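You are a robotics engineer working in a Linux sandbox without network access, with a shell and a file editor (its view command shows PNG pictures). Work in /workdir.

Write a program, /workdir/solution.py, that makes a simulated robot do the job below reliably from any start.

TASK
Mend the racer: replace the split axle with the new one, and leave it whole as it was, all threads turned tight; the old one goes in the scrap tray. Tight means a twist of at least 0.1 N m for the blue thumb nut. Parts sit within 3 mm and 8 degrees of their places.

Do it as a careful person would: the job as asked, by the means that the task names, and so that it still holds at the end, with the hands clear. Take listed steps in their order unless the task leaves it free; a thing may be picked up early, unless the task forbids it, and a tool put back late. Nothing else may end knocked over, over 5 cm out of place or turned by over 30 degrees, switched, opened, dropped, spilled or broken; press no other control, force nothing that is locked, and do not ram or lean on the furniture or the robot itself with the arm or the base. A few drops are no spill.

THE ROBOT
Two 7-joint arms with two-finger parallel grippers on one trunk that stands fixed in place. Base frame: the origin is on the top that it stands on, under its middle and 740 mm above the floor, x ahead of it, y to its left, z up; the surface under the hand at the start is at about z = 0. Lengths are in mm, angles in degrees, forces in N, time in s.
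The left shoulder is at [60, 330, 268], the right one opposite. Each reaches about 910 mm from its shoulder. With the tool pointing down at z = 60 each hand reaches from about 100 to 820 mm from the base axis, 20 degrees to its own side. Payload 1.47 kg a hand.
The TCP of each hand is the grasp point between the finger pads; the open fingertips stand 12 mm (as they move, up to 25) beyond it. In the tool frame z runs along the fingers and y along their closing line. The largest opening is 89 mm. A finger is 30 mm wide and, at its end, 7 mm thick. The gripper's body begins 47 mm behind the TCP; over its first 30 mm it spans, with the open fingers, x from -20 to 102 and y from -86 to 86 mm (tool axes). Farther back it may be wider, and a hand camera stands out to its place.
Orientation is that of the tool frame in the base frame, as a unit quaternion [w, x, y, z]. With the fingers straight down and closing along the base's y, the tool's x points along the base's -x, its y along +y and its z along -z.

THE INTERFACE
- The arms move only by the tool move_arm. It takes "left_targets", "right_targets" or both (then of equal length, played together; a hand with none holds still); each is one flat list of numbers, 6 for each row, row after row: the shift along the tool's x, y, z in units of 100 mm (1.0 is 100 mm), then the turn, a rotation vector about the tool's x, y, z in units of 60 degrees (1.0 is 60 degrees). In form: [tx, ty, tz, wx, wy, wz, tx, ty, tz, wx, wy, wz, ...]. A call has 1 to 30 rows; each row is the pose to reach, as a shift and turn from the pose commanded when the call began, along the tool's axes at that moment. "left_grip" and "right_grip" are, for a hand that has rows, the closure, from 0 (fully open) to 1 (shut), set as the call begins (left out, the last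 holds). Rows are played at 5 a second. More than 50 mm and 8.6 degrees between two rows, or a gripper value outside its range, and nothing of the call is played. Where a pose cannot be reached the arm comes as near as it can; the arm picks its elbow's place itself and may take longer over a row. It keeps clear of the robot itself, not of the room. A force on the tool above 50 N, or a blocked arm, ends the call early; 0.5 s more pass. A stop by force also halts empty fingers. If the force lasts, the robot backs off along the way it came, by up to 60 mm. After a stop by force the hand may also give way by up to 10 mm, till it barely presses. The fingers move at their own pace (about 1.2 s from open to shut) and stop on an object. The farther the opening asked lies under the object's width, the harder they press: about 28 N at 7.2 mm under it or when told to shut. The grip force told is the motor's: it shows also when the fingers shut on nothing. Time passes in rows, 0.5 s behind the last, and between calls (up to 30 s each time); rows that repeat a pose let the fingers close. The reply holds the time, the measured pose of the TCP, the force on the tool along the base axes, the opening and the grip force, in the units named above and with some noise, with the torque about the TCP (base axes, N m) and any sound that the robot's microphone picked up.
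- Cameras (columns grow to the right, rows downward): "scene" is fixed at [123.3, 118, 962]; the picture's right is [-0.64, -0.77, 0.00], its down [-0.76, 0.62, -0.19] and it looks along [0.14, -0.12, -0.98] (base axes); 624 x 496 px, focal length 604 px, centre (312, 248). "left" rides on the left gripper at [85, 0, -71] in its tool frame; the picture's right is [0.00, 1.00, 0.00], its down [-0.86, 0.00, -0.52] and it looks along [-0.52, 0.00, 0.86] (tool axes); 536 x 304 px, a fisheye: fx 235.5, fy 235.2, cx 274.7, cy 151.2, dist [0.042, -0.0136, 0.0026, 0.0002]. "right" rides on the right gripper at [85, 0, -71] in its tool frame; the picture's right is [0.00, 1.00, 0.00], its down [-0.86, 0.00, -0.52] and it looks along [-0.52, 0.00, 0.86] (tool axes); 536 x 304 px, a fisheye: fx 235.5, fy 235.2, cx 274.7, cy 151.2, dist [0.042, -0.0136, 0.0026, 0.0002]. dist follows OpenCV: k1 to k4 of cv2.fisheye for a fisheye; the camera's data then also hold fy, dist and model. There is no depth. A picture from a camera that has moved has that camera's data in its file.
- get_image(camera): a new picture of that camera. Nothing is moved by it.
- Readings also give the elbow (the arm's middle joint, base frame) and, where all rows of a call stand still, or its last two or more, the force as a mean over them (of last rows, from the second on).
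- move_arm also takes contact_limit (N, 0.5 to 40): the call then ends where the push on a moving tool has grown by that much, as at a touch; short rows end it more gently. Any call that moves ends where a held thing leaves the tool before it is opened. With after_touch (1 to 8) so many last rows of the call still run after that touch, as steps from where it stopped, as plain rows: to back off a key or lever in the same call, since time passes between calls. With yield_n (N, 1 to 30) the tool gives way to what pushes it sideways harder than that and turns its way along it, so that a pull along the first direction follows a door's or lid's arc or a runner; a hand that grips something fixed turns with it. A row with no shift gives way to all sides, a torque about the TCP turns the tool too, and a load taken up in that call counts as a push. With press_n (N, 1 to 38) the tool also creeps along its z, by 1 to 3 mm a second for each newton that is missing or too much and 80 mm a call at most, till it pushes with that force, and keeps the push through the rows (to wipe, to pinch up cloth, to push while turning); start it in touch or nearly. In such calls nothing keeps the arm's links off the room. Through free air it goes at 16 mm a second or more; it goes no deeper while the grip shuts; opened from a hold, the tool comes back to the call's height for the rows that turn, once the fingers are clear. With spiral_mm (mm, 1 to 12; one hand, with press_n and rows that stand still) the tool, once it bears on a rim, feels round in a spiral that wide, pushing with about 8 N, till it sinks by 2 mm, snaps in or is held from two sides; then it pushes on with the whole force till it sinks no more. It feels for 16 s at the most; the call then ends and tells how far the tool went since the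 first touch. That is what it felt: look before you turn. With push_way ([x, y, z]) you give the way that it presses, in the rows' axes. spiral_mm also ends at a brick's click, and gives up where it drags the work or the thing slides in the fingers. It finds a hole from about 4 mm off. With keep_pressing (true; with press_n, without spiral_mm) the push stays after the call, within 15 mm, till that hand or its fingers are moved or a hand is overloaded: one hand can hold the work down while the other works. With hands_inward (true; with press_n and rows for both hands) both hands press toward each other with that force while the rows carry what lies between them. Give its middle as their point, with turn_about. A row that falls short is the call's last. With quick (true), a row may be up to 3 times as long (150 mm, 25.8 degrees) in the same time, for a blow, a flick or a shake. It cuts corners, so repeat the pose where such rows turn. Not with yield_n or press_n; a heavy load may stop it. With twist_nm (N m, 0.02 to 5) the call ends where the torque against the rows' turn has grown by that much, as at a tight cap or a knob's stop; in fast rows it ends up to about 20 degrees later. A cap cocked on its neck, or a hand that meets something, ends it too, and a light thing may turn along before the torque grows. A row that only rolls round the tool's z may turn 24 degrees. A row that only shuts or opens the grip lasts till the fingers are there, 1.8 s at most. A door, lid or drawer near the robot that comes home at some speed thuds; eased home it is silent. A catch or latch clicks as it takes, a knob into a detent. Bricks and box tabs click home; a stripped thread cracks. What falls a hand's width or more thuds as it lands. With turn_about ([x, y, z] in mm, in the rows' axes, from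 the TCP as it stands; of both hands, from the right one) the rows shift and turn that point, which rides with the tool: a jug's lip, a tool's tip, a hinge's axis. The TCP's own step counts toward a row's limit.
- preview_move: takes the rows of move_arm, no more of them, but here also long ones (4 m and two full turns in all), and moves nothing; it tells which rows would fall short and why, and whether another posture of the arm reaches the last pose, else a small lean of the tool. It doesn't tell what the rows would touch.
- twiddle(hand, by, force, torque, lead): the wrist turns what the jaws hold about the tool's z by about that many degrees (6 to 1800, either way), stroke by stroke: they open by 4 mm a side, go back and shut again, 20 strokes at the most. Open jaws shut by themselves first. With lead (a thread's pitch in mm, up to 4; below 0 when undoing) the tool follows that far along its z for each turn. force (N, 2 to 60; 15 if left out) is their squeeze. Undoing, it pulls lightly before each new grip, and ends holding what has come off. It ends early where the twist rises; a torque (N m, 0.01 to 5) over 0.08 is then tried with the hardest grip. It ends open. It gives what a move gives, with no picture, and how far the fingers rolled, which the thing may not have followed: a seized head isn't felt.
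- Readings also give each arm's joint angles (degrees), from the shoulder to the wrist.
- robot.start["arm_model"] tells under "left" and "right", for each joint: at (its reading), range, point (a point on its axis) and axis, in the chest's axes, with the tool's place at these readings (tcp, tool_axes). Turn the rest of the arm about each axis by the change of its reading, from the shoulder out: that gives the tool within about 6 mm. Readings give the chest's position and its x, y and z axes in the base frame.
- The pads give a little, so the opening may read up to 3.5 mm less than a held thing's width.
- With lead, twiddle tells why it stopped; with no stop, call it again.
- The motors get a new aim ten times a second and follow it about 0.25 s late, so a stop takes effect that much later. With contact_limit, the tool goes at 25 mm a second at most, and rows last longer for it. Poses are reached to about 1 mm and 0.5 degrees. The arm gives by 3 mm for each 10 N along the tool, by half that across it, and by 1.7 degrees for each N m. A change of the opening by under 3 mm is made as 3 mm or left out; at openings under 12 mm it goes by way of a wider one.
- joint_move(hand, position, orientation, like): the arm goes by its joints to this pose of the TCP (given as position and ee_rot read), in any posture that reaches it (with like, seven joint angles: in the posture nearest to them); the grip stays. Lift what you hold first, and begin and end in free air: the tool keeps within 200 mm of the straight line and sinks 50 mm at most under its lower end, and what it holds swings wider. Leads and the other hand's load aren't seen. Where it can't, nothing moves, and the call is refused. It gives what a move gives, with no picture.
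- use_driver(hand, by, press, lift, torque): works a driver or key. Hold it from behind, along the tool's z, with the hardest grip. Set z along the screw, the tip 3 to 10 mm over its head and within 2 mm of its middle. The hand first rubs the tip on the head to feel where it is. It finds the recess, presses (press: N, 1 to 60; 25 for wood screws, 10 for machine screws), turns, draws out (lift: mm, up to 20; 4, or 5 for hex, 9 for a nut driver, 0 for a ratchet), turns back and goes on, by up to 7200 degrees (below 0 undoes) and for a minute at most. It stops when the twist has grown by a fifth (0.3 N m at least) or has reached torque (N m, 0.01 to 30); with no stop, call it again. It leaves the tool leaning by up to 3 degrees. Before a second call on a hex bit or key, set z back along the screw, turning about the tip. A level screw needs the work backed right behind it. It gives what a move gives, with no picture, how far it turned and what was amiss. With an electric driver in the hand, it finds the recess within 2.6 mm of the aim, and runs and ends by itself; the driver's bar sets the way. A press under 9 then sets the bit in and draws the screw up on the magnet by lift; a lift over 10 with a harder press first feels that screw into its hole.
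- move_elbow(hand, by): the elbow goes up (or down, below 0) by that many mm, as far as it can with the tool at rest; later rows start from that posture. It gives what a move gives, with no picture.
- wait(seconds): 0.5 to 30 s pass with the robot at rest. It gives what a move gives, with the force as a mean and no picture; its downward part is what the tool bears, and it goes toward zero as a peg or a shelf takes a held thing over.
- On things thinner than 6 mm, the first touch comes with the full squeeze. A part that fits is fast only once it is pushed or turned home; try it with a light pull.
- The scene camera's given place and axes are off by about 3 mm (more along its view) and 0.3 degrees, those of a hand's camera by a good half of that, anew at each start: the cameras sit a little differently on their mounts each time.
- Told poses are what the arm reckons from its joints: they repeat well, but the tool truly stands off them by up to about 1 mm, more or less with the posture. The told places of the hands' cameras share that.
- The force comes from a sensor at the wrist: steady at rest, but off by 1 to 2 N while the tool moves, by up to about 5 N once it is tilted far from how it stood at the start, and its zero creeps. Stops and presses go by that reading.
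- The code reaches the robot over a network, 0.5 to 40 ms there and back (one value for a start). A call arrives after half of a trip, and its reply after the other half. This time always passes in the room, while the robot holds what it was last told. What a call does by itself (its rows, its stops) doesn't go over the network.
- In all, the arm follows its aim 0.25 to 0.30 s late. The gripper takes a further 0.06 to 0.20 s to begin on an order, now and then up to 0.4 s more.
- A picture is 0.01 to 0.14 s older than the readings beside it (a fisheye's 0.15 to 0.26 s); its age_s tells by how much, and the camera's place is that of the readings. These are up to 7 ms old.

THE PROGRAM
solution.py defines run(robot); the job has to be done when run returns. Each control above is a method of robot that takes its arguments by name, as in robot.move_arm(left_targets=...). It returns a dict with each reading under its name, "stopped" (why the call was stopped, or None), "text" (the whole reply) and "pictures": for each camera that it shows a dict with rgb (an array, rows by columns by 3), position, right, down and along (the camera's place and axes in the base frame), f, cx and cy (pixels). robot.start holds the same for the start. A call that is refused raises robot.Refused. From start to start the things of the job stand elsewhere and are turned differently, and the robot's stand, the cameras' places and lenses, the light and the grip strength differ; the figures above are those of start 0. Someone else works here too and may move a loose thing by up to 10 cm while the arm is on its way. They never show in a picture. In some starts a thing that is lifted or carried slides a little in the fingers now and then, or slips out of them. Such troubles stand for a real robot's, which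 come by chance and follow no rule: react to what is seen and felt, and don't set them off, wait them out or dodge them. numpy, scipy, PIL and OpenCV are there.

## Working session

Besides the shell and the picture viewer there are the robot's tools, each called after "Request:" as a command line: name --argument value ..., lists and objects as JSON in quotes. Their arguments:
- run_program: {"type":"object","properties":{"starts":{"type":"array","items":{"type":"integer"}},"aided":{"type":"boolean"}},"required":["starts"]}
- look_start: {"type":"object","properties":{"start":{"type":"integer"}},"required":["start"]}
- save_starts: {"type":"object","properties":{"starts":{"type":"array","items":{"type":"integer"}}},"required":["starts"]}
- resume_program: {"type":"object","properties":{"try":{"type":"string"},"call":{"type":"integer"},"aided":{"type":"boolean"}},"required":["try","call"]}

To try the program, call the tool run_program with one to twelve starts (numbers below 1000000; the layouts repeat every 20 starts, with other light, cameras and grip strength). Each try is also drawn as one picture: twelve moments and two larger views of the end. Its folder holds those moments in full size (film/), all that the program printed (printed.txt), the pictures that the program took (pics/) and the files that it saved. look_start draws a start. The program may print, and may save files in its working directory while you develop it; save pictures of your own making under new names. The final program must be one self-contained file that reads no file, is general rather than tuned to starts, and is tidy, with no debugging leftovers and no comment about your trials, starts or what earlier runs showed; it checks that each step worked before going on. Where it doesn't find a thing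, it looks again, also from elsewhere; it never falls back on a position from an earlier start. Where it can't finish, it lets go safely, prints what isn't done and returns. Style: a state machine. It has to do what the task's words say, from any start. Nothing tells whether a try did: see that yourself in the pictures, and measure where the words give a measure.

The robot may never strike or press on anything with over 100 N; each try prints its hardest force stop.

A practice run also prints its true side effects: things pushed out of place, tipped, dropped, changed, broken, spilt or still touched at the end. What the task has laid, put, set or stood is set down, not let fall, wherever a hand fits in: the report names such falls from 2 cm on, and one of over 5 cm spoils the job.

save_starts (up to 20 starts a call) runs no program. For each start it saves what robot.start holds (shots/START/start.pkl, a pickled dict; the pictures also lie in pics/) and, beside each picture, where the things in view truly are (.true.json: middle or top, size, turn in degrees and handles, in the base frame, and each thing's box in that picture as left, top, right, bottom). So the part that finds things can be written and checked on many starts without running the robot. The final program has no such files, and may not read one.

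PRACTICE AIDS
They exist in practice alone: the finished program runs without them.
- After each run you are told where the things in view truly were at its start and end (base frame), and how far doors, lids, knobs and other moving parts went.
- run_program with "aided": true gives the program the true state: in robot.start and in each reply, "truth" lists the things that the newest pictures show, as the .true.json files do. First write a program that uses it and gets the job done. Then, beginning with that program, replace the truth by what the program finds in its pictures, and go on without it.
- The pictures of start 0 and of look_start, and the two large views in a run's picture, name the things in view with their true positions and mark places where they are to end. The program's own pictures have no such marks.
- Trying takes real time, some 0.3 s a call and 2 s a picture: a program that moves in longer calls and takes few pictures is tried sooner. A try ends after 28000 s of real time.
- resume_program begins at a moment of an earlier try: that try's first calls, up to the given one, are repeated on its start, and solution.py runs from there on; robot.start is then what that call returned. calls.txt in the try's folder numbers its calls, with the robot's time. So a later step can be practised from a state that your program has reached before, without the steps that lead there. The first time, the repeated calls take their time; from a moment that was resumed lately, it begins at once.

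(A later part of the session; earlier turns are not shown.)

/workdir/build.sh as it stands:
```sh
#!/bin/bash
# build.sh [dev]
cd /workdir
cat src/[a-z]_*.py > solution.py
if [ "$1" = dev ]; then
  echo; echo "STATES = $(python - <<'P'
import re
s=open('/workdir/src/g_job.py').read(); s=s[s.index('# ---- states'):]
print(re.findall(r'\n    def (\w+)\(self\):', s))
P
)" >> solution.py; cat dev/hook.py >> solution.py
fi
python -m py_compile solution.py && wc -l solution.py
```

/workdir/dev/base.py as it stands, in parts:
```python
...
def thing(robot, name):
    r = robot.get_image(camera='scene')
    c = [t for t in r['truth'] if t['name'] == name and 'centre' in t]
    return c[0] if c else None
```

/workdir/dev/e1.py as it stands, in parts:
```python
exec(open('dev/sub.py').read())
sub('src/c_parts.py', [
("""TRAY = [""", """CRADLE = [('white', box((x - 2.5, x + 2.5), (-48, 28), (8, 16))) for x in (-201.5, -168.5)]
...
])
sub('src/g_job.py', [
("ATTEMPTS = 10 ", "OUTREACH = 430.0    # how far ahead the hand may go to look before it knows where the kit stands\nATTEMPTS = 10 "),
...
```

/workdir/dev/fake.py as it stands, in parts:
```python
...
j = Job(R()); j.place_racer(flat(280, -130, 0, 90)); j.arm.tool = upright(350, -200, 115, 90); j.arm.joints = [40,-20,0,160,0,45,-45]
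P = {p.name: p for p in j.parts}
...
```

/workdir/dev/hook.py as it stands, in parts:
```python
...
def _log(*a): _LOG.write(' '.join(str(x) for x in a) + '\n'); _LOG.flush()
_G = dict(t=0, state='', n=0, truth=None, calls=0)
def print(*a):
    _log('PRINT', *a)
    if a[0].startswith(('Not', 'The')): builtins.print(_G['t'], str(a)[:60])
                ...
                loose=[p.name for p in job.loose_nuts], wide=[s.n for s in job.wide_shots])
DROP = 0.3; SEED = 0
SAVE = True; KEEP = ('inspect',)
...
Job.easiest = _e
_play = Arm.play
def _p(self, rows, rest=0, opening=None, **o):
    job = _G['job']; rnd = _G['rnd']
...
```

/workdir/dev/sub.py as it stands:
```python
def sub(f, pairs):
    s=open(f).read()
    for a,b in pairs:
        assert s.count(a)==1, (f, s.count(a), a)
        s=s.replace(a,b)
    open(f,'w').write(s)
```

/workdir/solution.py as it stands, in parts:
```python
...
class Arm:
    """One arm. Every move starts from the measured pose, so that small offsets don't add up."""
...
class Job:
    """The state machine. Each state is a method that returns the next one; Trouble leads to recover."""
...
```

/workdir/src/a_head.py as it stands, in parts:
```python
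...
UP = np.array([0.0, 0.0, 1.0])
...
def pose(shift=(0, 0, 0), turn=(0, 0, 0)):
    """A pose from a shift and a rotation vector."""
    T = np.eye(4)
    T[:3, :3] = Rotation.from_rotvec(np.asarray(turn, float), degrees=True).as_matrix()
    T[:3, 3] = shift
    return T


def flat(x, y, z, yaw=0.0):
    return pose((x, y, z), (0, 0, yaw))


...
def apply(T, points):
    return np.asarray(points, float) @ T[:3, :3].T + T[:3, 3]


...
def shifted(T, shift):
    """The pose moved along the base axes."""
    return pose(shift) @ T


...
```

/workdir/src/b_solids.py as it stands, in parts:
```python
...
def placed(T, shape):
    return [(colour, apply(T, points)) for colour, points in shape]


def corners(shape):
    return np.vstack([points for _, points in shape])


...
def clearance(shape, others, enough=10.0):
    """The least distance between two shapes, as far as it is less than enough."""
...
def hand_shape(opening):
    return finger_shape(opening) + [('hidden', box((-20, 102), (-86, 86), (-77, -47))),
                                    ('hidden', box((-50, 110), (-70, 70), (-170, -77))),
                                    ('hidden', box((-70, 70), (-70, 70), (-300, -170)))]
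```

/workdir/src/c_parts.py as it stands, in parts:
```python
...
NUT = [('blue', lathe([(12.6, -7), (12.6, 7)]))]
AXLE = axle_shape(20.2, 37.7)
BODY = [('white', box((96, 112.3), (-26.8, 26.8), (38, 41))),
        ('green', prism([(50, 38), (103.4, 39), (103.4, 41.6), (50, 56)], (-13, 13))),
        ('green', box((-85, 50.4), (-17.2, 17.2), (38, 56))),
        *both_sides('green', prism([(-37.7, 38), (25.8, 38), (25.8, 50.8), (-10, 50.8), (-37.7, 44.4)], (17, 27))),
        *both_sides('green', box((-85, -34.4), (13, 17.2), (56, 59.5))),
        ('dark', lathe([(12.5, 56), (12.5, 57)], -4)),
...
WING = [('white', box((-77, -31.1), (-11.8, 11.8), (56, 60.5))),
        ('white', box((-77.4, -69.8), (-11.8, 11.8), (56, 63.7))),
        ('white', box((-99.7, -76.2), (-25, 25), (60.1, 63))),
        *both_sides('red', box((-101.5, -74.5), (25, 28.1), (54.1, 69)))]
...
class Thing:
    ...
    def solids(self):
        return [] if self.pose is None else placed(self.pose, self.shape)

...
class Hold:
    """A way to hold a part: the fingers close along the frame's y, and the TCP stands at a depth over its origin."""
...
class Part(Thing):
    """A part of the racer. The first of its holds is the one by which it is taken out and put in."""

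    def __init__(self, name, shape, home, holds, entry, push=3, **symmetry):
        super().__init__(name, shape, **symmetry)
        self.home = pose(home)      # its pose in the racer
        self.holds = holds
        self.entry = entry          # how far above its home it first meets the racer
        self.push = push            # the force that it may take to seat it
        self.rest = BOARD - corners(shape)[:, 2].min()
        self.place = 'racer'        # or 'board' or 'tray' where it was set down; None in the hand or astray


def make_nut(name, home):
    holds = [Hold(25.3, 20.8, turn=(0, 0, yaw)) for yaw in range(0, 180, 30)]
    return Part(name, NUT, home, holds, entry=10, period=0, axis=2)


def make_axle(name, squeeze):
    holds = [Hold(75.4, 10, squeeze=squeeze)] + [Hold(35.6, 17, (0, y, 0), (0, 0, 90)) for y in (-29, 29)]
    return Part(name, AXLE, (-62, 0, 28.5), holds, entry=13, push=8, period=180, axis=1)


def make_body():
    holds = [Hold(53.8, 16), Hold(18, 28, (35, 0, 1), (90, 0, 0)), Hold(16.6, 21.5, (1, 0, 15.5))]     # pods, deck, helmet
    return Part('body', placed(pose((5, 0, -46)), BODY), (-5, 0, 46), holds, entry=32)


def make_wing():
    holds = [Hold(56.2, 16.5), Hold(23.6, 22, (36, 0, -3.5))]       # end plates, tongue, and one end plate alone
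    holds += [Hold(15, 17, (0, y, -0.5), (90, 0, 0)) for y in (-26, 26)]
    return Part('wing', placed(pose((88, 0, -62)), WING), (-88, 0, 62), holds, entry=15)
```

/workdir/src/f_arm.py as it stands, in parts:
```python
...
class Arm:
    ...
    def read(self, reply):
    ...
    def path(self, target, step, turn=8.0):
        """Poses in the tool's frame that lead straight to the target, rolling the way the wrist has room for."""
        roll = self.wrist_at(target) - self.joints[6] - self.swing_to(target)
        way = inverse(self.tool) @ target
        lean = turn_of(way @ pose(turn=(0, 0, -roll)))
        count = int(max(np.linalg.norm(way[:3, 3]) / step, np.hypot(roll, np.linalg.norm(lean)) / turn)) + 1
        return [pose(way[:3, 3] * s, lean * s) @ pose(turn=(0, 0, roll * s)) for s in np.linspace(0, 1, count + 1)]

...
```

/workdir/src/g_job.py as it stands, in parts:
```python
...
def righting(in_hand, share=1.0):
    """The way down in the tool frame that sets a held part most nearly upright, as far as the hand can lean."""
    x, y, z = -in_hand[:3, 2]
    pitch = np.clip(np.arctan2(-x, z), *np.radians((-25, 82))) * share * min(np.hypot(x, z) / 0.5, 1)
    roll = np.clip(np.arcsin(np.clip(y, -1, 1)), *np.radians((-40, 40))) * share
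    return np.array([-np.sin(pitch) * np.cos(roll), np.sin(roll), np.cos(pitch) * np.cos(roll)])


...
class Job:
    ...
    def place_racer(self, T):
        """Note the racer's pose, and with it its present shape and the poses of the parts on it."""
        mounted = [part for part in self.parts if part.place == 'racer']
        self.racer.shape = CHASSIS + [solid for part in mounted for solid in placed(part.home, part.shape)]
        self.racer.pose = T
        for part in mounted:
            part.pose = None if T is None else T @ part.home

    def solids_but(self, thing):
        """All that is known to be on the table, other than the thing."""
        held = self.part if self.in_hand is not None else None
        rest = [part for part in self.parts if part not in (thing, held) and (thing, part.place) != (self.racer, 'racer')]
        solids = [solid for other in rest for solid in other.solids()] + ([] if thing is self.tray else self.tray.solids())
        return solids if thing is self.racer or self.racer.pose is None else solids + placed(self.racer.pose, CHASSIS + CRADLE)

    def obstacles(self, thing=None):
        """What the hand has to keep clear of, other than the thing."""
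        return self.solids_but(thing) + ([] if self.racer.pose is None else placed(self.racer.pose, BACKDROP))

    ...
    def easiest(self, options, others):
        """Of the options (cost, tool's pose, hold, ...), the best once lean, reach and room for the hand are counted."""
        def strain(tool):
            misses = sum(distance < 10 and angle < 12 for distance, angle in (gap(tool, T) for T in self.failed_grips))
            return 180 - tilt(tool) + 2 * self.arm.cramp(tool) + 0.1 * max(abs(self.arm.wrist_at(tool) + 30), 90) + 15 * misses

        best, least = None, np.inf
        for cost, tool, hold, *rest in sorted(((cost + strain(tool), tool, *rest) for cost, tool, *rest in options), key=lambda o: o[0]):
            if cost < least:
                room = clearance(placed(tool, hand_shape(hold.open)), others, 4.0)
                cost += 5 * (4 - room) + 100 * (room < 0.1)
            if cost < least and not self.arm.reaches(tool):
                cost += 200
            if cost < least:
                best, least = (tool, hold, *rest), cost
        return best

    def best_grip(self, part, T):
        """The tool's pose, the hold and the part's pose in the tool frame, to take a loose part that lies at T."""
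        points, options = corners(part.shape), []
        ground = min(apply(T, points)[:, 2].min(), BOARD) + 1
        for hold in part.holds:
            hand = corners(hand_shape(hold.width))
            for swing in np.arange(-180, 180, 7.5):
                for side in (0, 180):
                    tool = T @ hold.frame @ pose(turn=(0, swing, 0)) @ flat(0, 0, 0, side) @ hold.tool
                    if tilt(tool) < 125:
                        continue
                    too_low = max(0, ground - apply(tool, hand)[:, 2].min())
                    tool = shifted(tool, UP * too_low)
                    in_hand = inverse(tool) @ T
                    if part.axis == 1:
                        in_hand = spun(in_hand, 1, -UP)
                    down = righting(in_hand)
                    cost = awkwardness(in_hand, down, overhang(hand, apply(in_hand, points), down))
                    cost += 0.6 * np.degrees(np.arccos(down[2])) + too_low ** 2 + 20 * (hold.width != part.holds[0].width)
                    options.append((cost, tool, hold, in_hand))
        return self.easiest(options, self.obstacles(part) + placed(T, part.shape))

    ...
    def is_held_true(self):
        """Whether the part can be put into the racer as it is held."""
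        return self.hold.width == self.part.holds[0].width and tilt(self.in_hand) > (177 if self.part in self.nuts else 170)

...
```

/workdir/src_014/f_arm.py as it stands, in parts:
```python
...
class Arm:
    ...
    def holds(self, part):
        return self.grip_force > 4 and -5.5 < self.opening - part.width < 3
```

```bash
cd /workdir; python - <<'EOF'
import sys; sys.path.insert(0,'dev')
from sub import sub
sub('src/g_job.py', [("cost += 5 * (4 - room) + 100 * (room < 0.1)", "cost += 5 * (4 - room) + 1000 * (room < 0.1)"), ("                cost += 200\n", "                cost += 2000\n")])
EOF
python dev/fake.py
cat > dev/mc.py <<'EOF'
exec(open('/workdir/dev/fake.py').read().split("def test")[0])
rng = np.random.default_rng(1)
top = ['front nut', 'rear nut', 'wing']
for name, off in (('wing', top), ('body', top + ['body']), ('rear nut', top[:2]), ('split axle', top + ['body', 'split axle'])):
  for turn in ((0,0,0), (180,0,0), (90,0,0)):
    if name == 'split axle' and turn[0]: continue
    for p in j.parts: p.place = 'racer'
    for n in off + ['new axle']: P[n].place = 'board'; P[n].pose = None
    j.place_racer(j.racer.pose); p = j.part = P[name]; j.in_hand = None
    bad = []; n = 0; ask = []
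    while n < 30:
        T = flat(280 + rng.uniform(-90, 110), -130 + rng.uniform(-150, 100), 0, 90 + rng.normal(0, 30)) @ pose(turn=turn)
        T = shifted(T, UP * (8 - corners(placed(T, p.shape))[:, 2].min())); p.pose = T; p.place = None
        c = clearance(p.solids(), j.solids_but(p), 40)
        if c < 0.5 or c > 39: continue
        n += 1
        g, j.hold, ih = j.best_grip(p, T)
        room = clearance(placed(g, hand_shape(j.hold.open)), j.obstacles(p) + p.solids())
        if room < 0.1: bad.append(round(c))
        else: ask.append(round(np.degrees(np.arccos(-righting(ih) @ ih[:3, 2] * (1 - 1e-9)))))
    print(name, turn, 'no grip', len(bad), sorted(bad), 'askew', sorted(ask)[::3])
EOF
time python dev/mc.py
```

```text
wing t180: hold 56.2 lean 8 z34 room 7.1 | lay lean 82 z67 askew 90 nose-up -1.00 yaw 30 0.1s
wing t180: hold 56.2 lean 8 z34 room 7.1 | lay lean 82 z67 askew 90 nose-up -1.00 yaw 30 0.1s
wing t180: hold 23.6 lean 15 z40 room 4.3 | lay lean 66 z38 askew 99 nose-up -0.99 yaw 60 0.1s
wing t168: hold 56.2 lean 10 z35 room 2.2 | lay lean 82 z67 askew 76 nose-up -0.97 yaw 60 0.1s
wing t90: hold 15 lean 0 z79 room 7.5 | lay lean 40 z67 askew 50 nose-up 0.00 yaw -0 0.0s
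wing t90: hold 23.6 lean 52 z71 room 7.5 | lay lean 16 z51 askew 21 nose-up 0.36 yaw 90 0.1s
   hits [(1, 'other', 'dark', [309.0, -192.0, 28.0]), (3, 'other', 'green', [280.0, -147.0, 47.0]), (3, 'other', 'green', [295.0, -190.0, 58.0])]
wing t0: hold 56.2 lean 0 z32 room 0.0 | lay lean 0 z32 askew 0 nose-up 0.00 yaw 90 0.2s
body t0: hold 16.6 lean 0 z53 room 1.3 | lay lean 0 z53 askew 0 nose-up -0.00 yaw 90 0.1s
body t0: hold 53.8 lean 0 z32 room 7.4 | lay lean 0 z32 askew 0 nose-up -0.00 yaw 90 0.0s
body t90: hold 18 lean 0 z63 room 7.5 | lay lean 26 z61 askew 64 nose-up 0.00 yaw 90 0.0s
   hits [(3, 'other', 'dark', [295.0, -130.0, 28.0]), (3, 'other', 'dark', [280.0, -96.0, 51.0]), (4, 'other', 'dark', [280.0, -130.0, 21.0]), (4, 'other', 'dark', [295.0, -130.0, 28.0]), (4, 'other', 'dark', [280.0, -96.0, 51.0]), (4, 'other', 'dark', [306.0, -72.0, 28.0])]
body t150: hold 53.8 lean 37 z50 room 0.0 | lay lean 82 z88 askew 76 nose-up 0.97 yaw 90 0.2s
rear nut t90: hold 25.3 lean 22 z40 room 7.5 | lay lean 25 z41 askew 43 nose-up 0.00 yaw 150 0.1s
rear nut t0: hold 25.3 lean 0 z36 room 7.5 | lay lean 0 z36 askew 0 nose-up 0.00 yaw -90 0.1s
rear nut t0: hold 25.3 lean 30 z40 room 1.0 | lay lean 30 z40 askew 0 nose-up 0.00 yaw -60 0.4s
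new axle t90: hold 35.6 lean 22 z91 room 7.5 | lay lean 68 z33 askew 0 nose-up 0.00 yaw 150 0.1s
new axle t0: hold 75.4 lean 0 z36 room 5.6 | lay lean 0 z36 askew 0 nose-up 0.00 yaw 90 0.1s
new axle t0: hold 75.4 lean 15 z35 room 5.6 | lay lean 0 z36 askew 0 nose-up -0.00 yaw -90 0.1s
wing (0, 0, 0) no grip 7 [1, 2, 3, 4, 9, 9, 16] askew [0, 0, 0, 0, 0, 0, 0, 0]
wing (180, 0, 0) no grip 3 [1, 5, 6] askew [61, 61, 61, 61, 61, 68, 83, 90, 90]
wing (90, 0, 0) no grip 0 [] askew [50, 50, 50, 50, 50, 50, 50, 50, 50, 50]
body (0, 0, 0) no grip 0 [] askew [0, 0, 0, 0, 0, 0, 0, 0, 0, 0]
body (180, 0, 0) no grip 2 [1, 8] askew [53, 61, 61, 61, 76, 76, 76, 76, 83, 102]
body (90, 0, 0) no grip 1 [6] askew [50, 50, 50, 50, 50, 50, 50, 50, 50, 50]
rear nut (0, 0, 0) no grip 3 [3, 7, 7] askew [0, 0, 0, 0, 0, 0, 0, 0, 0]
rear nut (180, 0, 0) no grip 2 [1, 4] askew [61, 61, 61, 61, 61, 61, 61, 61, 76, 83]
rear nut (90, 0, 0) no grip 1 [7] askew [0, 0, 0, 0, 1, 1, 8, 35, 43, 53]
split axle (0, 0, 0) no grip 0 [] askew [0, 0, 0, 0, 0, 0, 0, 0, 0, 0]
real	0m18.826s
user	0m18.922s
sys	0m0.043s
```

```bash
cd /workdir; python - <<'EOF'
import sys; sys.path.insert(0,'dev')
from sub import sub
sub('src/c_parts.py', [
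('''    """A part of the racer. The first of its holds is the one by which it is taken out and put in."""

    def __init__(self, name, shape, home, holds, entry, push=3, **symmetry):''','''    """A part of the racer."""

    def __init__(self, name, shape, home, holds, makeshifts, entry, push=3, **symmetry):'''),
('''        self.home = pose(home)      # its pose in the racer
        self.holds = holds
        self.entry = entry          # how far above its home it first meets the racer
        self.push = push            # the force that it may take to seat it
''','''        self.home = pose(home)          # its pose in the racer
        self.holds = holds              # by these it is taken out and put in
        self.makeshifts = makeshifts    # and by these picked up where it lies awkwardly
        self.entry = entry              # how far above its home it first meets the racer
        self.push = push                # the force that it may take to seat it
'''),
("        self.place = 'racer'        # or","        self.place = 'racer'            # or"),
('''    return Part(name, NUT, home, holds, entry=10, period=0, axis=2)''',
'''    off_centre = [Hold(25.3, 20.8, apply(flat(0, 0, 0, yaw), (8, 0, 0)), (0, 0, yaw)) for yaw in range(0, 360, 45)]
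    return Part(name, NUT, home, holds, off_centre, entry=10, period=0, axis=2)'''),
('''    holds = [Hold(75.4, 10, squeeze=squeeze)] + [Hold(35.6, 17, (0, y, 0), (0, 0, 90)) for y in (-29, 29)]
    return Part(name, AXLE, (-62, 0, 28.5), holds, entry=13, push=8, period=180, axis=1)''',
'''    hubs, tyres = Hold(75.4, 10, squeeze=squeeze), [Hold(35.6, 17, (0, y, 0), (0, 0, 90)) for y in (-29, 29)]
    return Part(name, AXLE, (-62, 0, 28.5), [hubs], tyres, entry=13, push=8, period=180, axis=1)'''),
('''    holds = [Hold(53.8, 16), Hold(18, 28, (35, 0, 1), (90, 0, 0)), Hold(16.6, 21.5, (1, 0, 15.5))]     # pods, deck, helmet
    return Part('body', placed(pose((5, 0, -46)), BODY), (-5, 0, 46), holds, entry=32)''',
'''    pods, deck, helmet = Hold(53.8, 16), Hold(18, 28, (35, 0, 1), (90, 0, 0)), Hold(16.6, 21.5, (1, 0, 15.5))
    return Part('body', placed(pose((5, 0, -46)), BODY), (-5, 0, 46), [pods], [deck, helmet], entry=32)'''),
('''    holds = [Hold(56.2, 16.5), Hold(23.6, 22, (36, 0, -3.5))]       # end plates, tongue, and one end plate alone
    holds += [Hold(15, 17, (0, y, -0.5), (90, 0, 0)) for y in (-26, 26)]
    return Part('wing', placed(pose((88, 0, -62)), WING), (-88, 0, 62), holds, entry=15)''',
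'''    plates, tongue = Hold(56.2, 16.5), Hold(23.6, 22, (36, 0, -3.5))
    lengthwise = Hold(68.6, 15.5, (22.6, 0, -2.5), (0, 0, 90))
    one_plate = [Hold(15, 17, (0, y, -0.5), (90, 0, 0)) for y in (-26, 26)]
    shape = placed(pose((88, 0, -62)), WING)
    return Part('wing', shape, (-88, 0, 62), [plates], [tongue, lengthwise, *one_plate], entry=15)'''),
])
sub('src/g_job.py', [
("        for hold in part.holds:\n", "        for hold in part.holds + part.makeshifts:\n"),
("20 * (hold.width != part.holds[0].width)", "30 * (hold in part.makeshifts)"),
("return self.hold.width == self.part.holds[0].width and", "return self.hold in self.part.holds and"),
])
s=open('dev/mc.py').read().replace("if name == 'split axle' and turn[0]: continue","if name == 'split axle' and turn[0] or name == 'rear nut' and turn[0] == 180: continue")
open('dev/mc.py','w').write(s)
EOF
python dev/fake.py; time python dev/mc.py
```

```text
wing t180: hold 56.2 lean 8 z34 room 7.1 | lay lean 82 z67 askew 90 nose-up -1.00 yaw 30 0.1s
wing t180: hold 56.2 lean 8 z34 room 7.1 | lay lean 82 z67 askew 90 nose-up -1.00 yaw 30 0.1s
wing t180: hold 23.6 lean 15 z40 room 4.3 | lay lean 66 z38 askew 99 nose-up -0.99 yaw 60 0.2s
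wing t168: hold 56.2 lean 10 z35 room 2.2 | lay lean 82 z67 askew 76 nose-up -0.97 yaw 60 0.1s
wing t90: hold 68.6 lean 22 z50 room 5.7 | lay lean 16 z48 askew 51 nose-up 0.00 yaw 90 0.1s
wing t90: hold 23.6 lean 52 z71 room 7.5 | lay lean 16 z51 askew 21 nose-up 0.36 yaw 90 0.1s
wing t0: hold 68.6 lean 0 z29 room 7.5 | lay lean 0 z29 askew 0 nose-up 0.00 yaw 90 0.1s
body t0: hold 16.6 lean 0 z53 room 1.3 | lay lean 0 z53 askew 0 nose-up -0.00 yaw 90 0.1s
body t0: hold 53.8 lean 0 z32 room 7.4 | lay lean 0 z32 askew 0 nose-up -0.00 yaw 90 0.0s
body t90: hold 18 lean 0 z63 room 7.5 | lay lean 26 z61 askew 64 nose-up 0.00 yaw 90 0.0s
   hits [(3, 'other', 'dark', [295.0, -130.0, 28.0]), (3, 'other', 'dark', [280.0, -96.0, 51.0]), (4, 'other', 'dark', [280.0, -130.0, 21.0]), (4, 'other', 'dark', [295.0, -130.0, 28.0]), (4, 'other', 'dark', [280.0, -96.0, 51.0]), (4, 'other', 'dark', [306.0, -72.0, 28.0])]
body t150: hold 53.8 lean 37 z50 room 0.0 | lay lean 82 z88 askew 76 nose-up 0.97 yaw 90 0.2s
rear nut t90: hold 25.3 lean 22 z40 room 7.5 | lay lean 25 z41 askew 43 nose-up 0.00 yaw 150 0.1s
rear nut t0: hold 25.3 lean 0 z36 room 7.5 | lay lean 0 z36 askew 0 nose-up 0.00 yaw -90 0.1s
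rear nut t0: hold 25.3 lean 0 z36 room 5.6 | lay lean 0 z36 askew 0 nose-up 0.00 yaw 180 0.2s
new axle t90: hold 35.6 lean 22 z91 room 7.5 | lay lean 68 z33 askew 0 nose-up 0.00 yaw 150 0.1s
new axle t0: hold 75.4 lean 0 z36 room 5.6 | lay lean 0 z36 askew 0 nose-up 0.00 yaw 90 0.1s
new axle t0: hold 75.4 lean 15 z35 room 5.6 | lay lean 0 z36 askew 0 nose-up -0.00 yaw -90 0.1s
wing (0, 0, 0) no grip 0 [] askew [0, 0, 0, 0, 0, 0, 0, 0, 0, 0]
wing (180, 0, 0) no grip 0 [] askew [61, 61, 61, 61, 61, 61, 68, 83, 90, 90]
wing (90, 0, 0) no grip 0 [] askew [0, 0, 0, 0, 0, 0, 0, 50, 50, 50]
body (0, 0, 0) no grip 0 [] askew [0, 0, 0, 0, 0, 0, 0, 0, 0, 0]
body (180, 0, 0) no grip 2 [1, 8] askew [53, 61, 61, 61, 76, 76, 76, 76, 83, 102]
body (90, 0, 0) no grip 1 [6] askew [50, 50, 50, 50, 50, 50, 50, 50, 50, 50]
rear nut (0, 0, 0) no grip 0 [] askew [0, 0, 0, 0, 0, 0, 0, 0, 0, 0]
rear nut (90, 0, 0) no grip 2 [4, 9] askew [0, 0, 0, 0, 1, 8, 28, 38, 43, 73]
split axle (0, 0, 0) no grip 0 [] askew [0, 0, 0, 0, 0, 0, 0, 0, 0, 0]
real	0m20.441s
user	0m20.509s
sys	0m0.068s
```

```bash
cd /workdir; python - <<'EOF'
import sys; sys.path.insert(0,'dev')
from sub import sub
sub('dev/hook.py', [("_play = Arm.play\n", '''_find = Job.find
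def _f(self, thing):
    _find(self, thing)
    if _G['state'] == 'grasp' and thing in self.nuts and self.goal == 'racer' and thing.place == 'board' and _G['rnd'].random() < FLIP * (not _G.get('flipped')):
        _G['flipped'] = True; thing.pose = thing.pose @ pose(turn=(180, 0, 0)); _log('DROP FLIP', thing.name)
Job.find = _f
_play = Arm.play
'''), ("DROP = 0.3; SEED = 0", "DROP = 0.3; SEED = 0; FLIP = 0.2")])
EOF
./build.sh dev; python -c "import ast;ast.parse(open('solution.py').read())"; cat dev/sm.sh
```

```text
1478 solution.py
#!/bin/bash
# sm.sh RUN-prefix : summary of drops, troubles, and first close hunt after each
for d in /workdir/runs/$1*; do echo "== $(basename $d)"; python - $d <<'P'
import sys, re
t = 0; last = ''
for l in open(sys.argv[1] + '/log.txt'):
    m = re.match(r'  #\d+ ([\d.]+) ', l)
    if m: t = float(m[1])
    if l.startswith('DROP'): print(f' {t:.0f}', l.strip().replace('.0', ''))
    if l.startswith('PRINT') and 'The racer has' not in l and not ('stopped on its way' in l and last == 'D'): print(f' {t:.0f}', l.strip()[6:100])
    if l.startswith(('DROP', 'PRINT')): last = l[0]
    if 'passed its limit' in l: print(f' {t:.0f} FORCE')
    if 'Traceback' in l: print(' TRACEBACK')
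    m = re.match(r"\s+HUNT (.*?) \[\d.*?\] (\[.*?\]) h(\S+) t(\S+) agree (\S+) true (.*)", l)
    if m:
        import numpy as np
        c = np.array(eval(m[2])); tr = eval(m[6])
        if not tr: print(f' {t:.0f}   hunt {m[1]} a{m[5]} no truth'); continue
        e = np.linalg.norm(c - tr[0][0]); key = (m[1], tuple(np.round(np.array(tr[0][0]) / 4)))
        bad = e > 4 or (abs(int(m[4]) - tr[0][2]) > 10 and 'axle' not in m[1] and 'nut' not in m[1])
        if bad or key != globals().get('prev'): print(f' {t:.0f}   hunt {m[1]} true {[int(v) for v in tr[0][0]]} t{tr[0][2]} a{m[5]}', f'BAD err {e:.0f} t{m[4]}' if bad else '')
        prev = key
P
done
```

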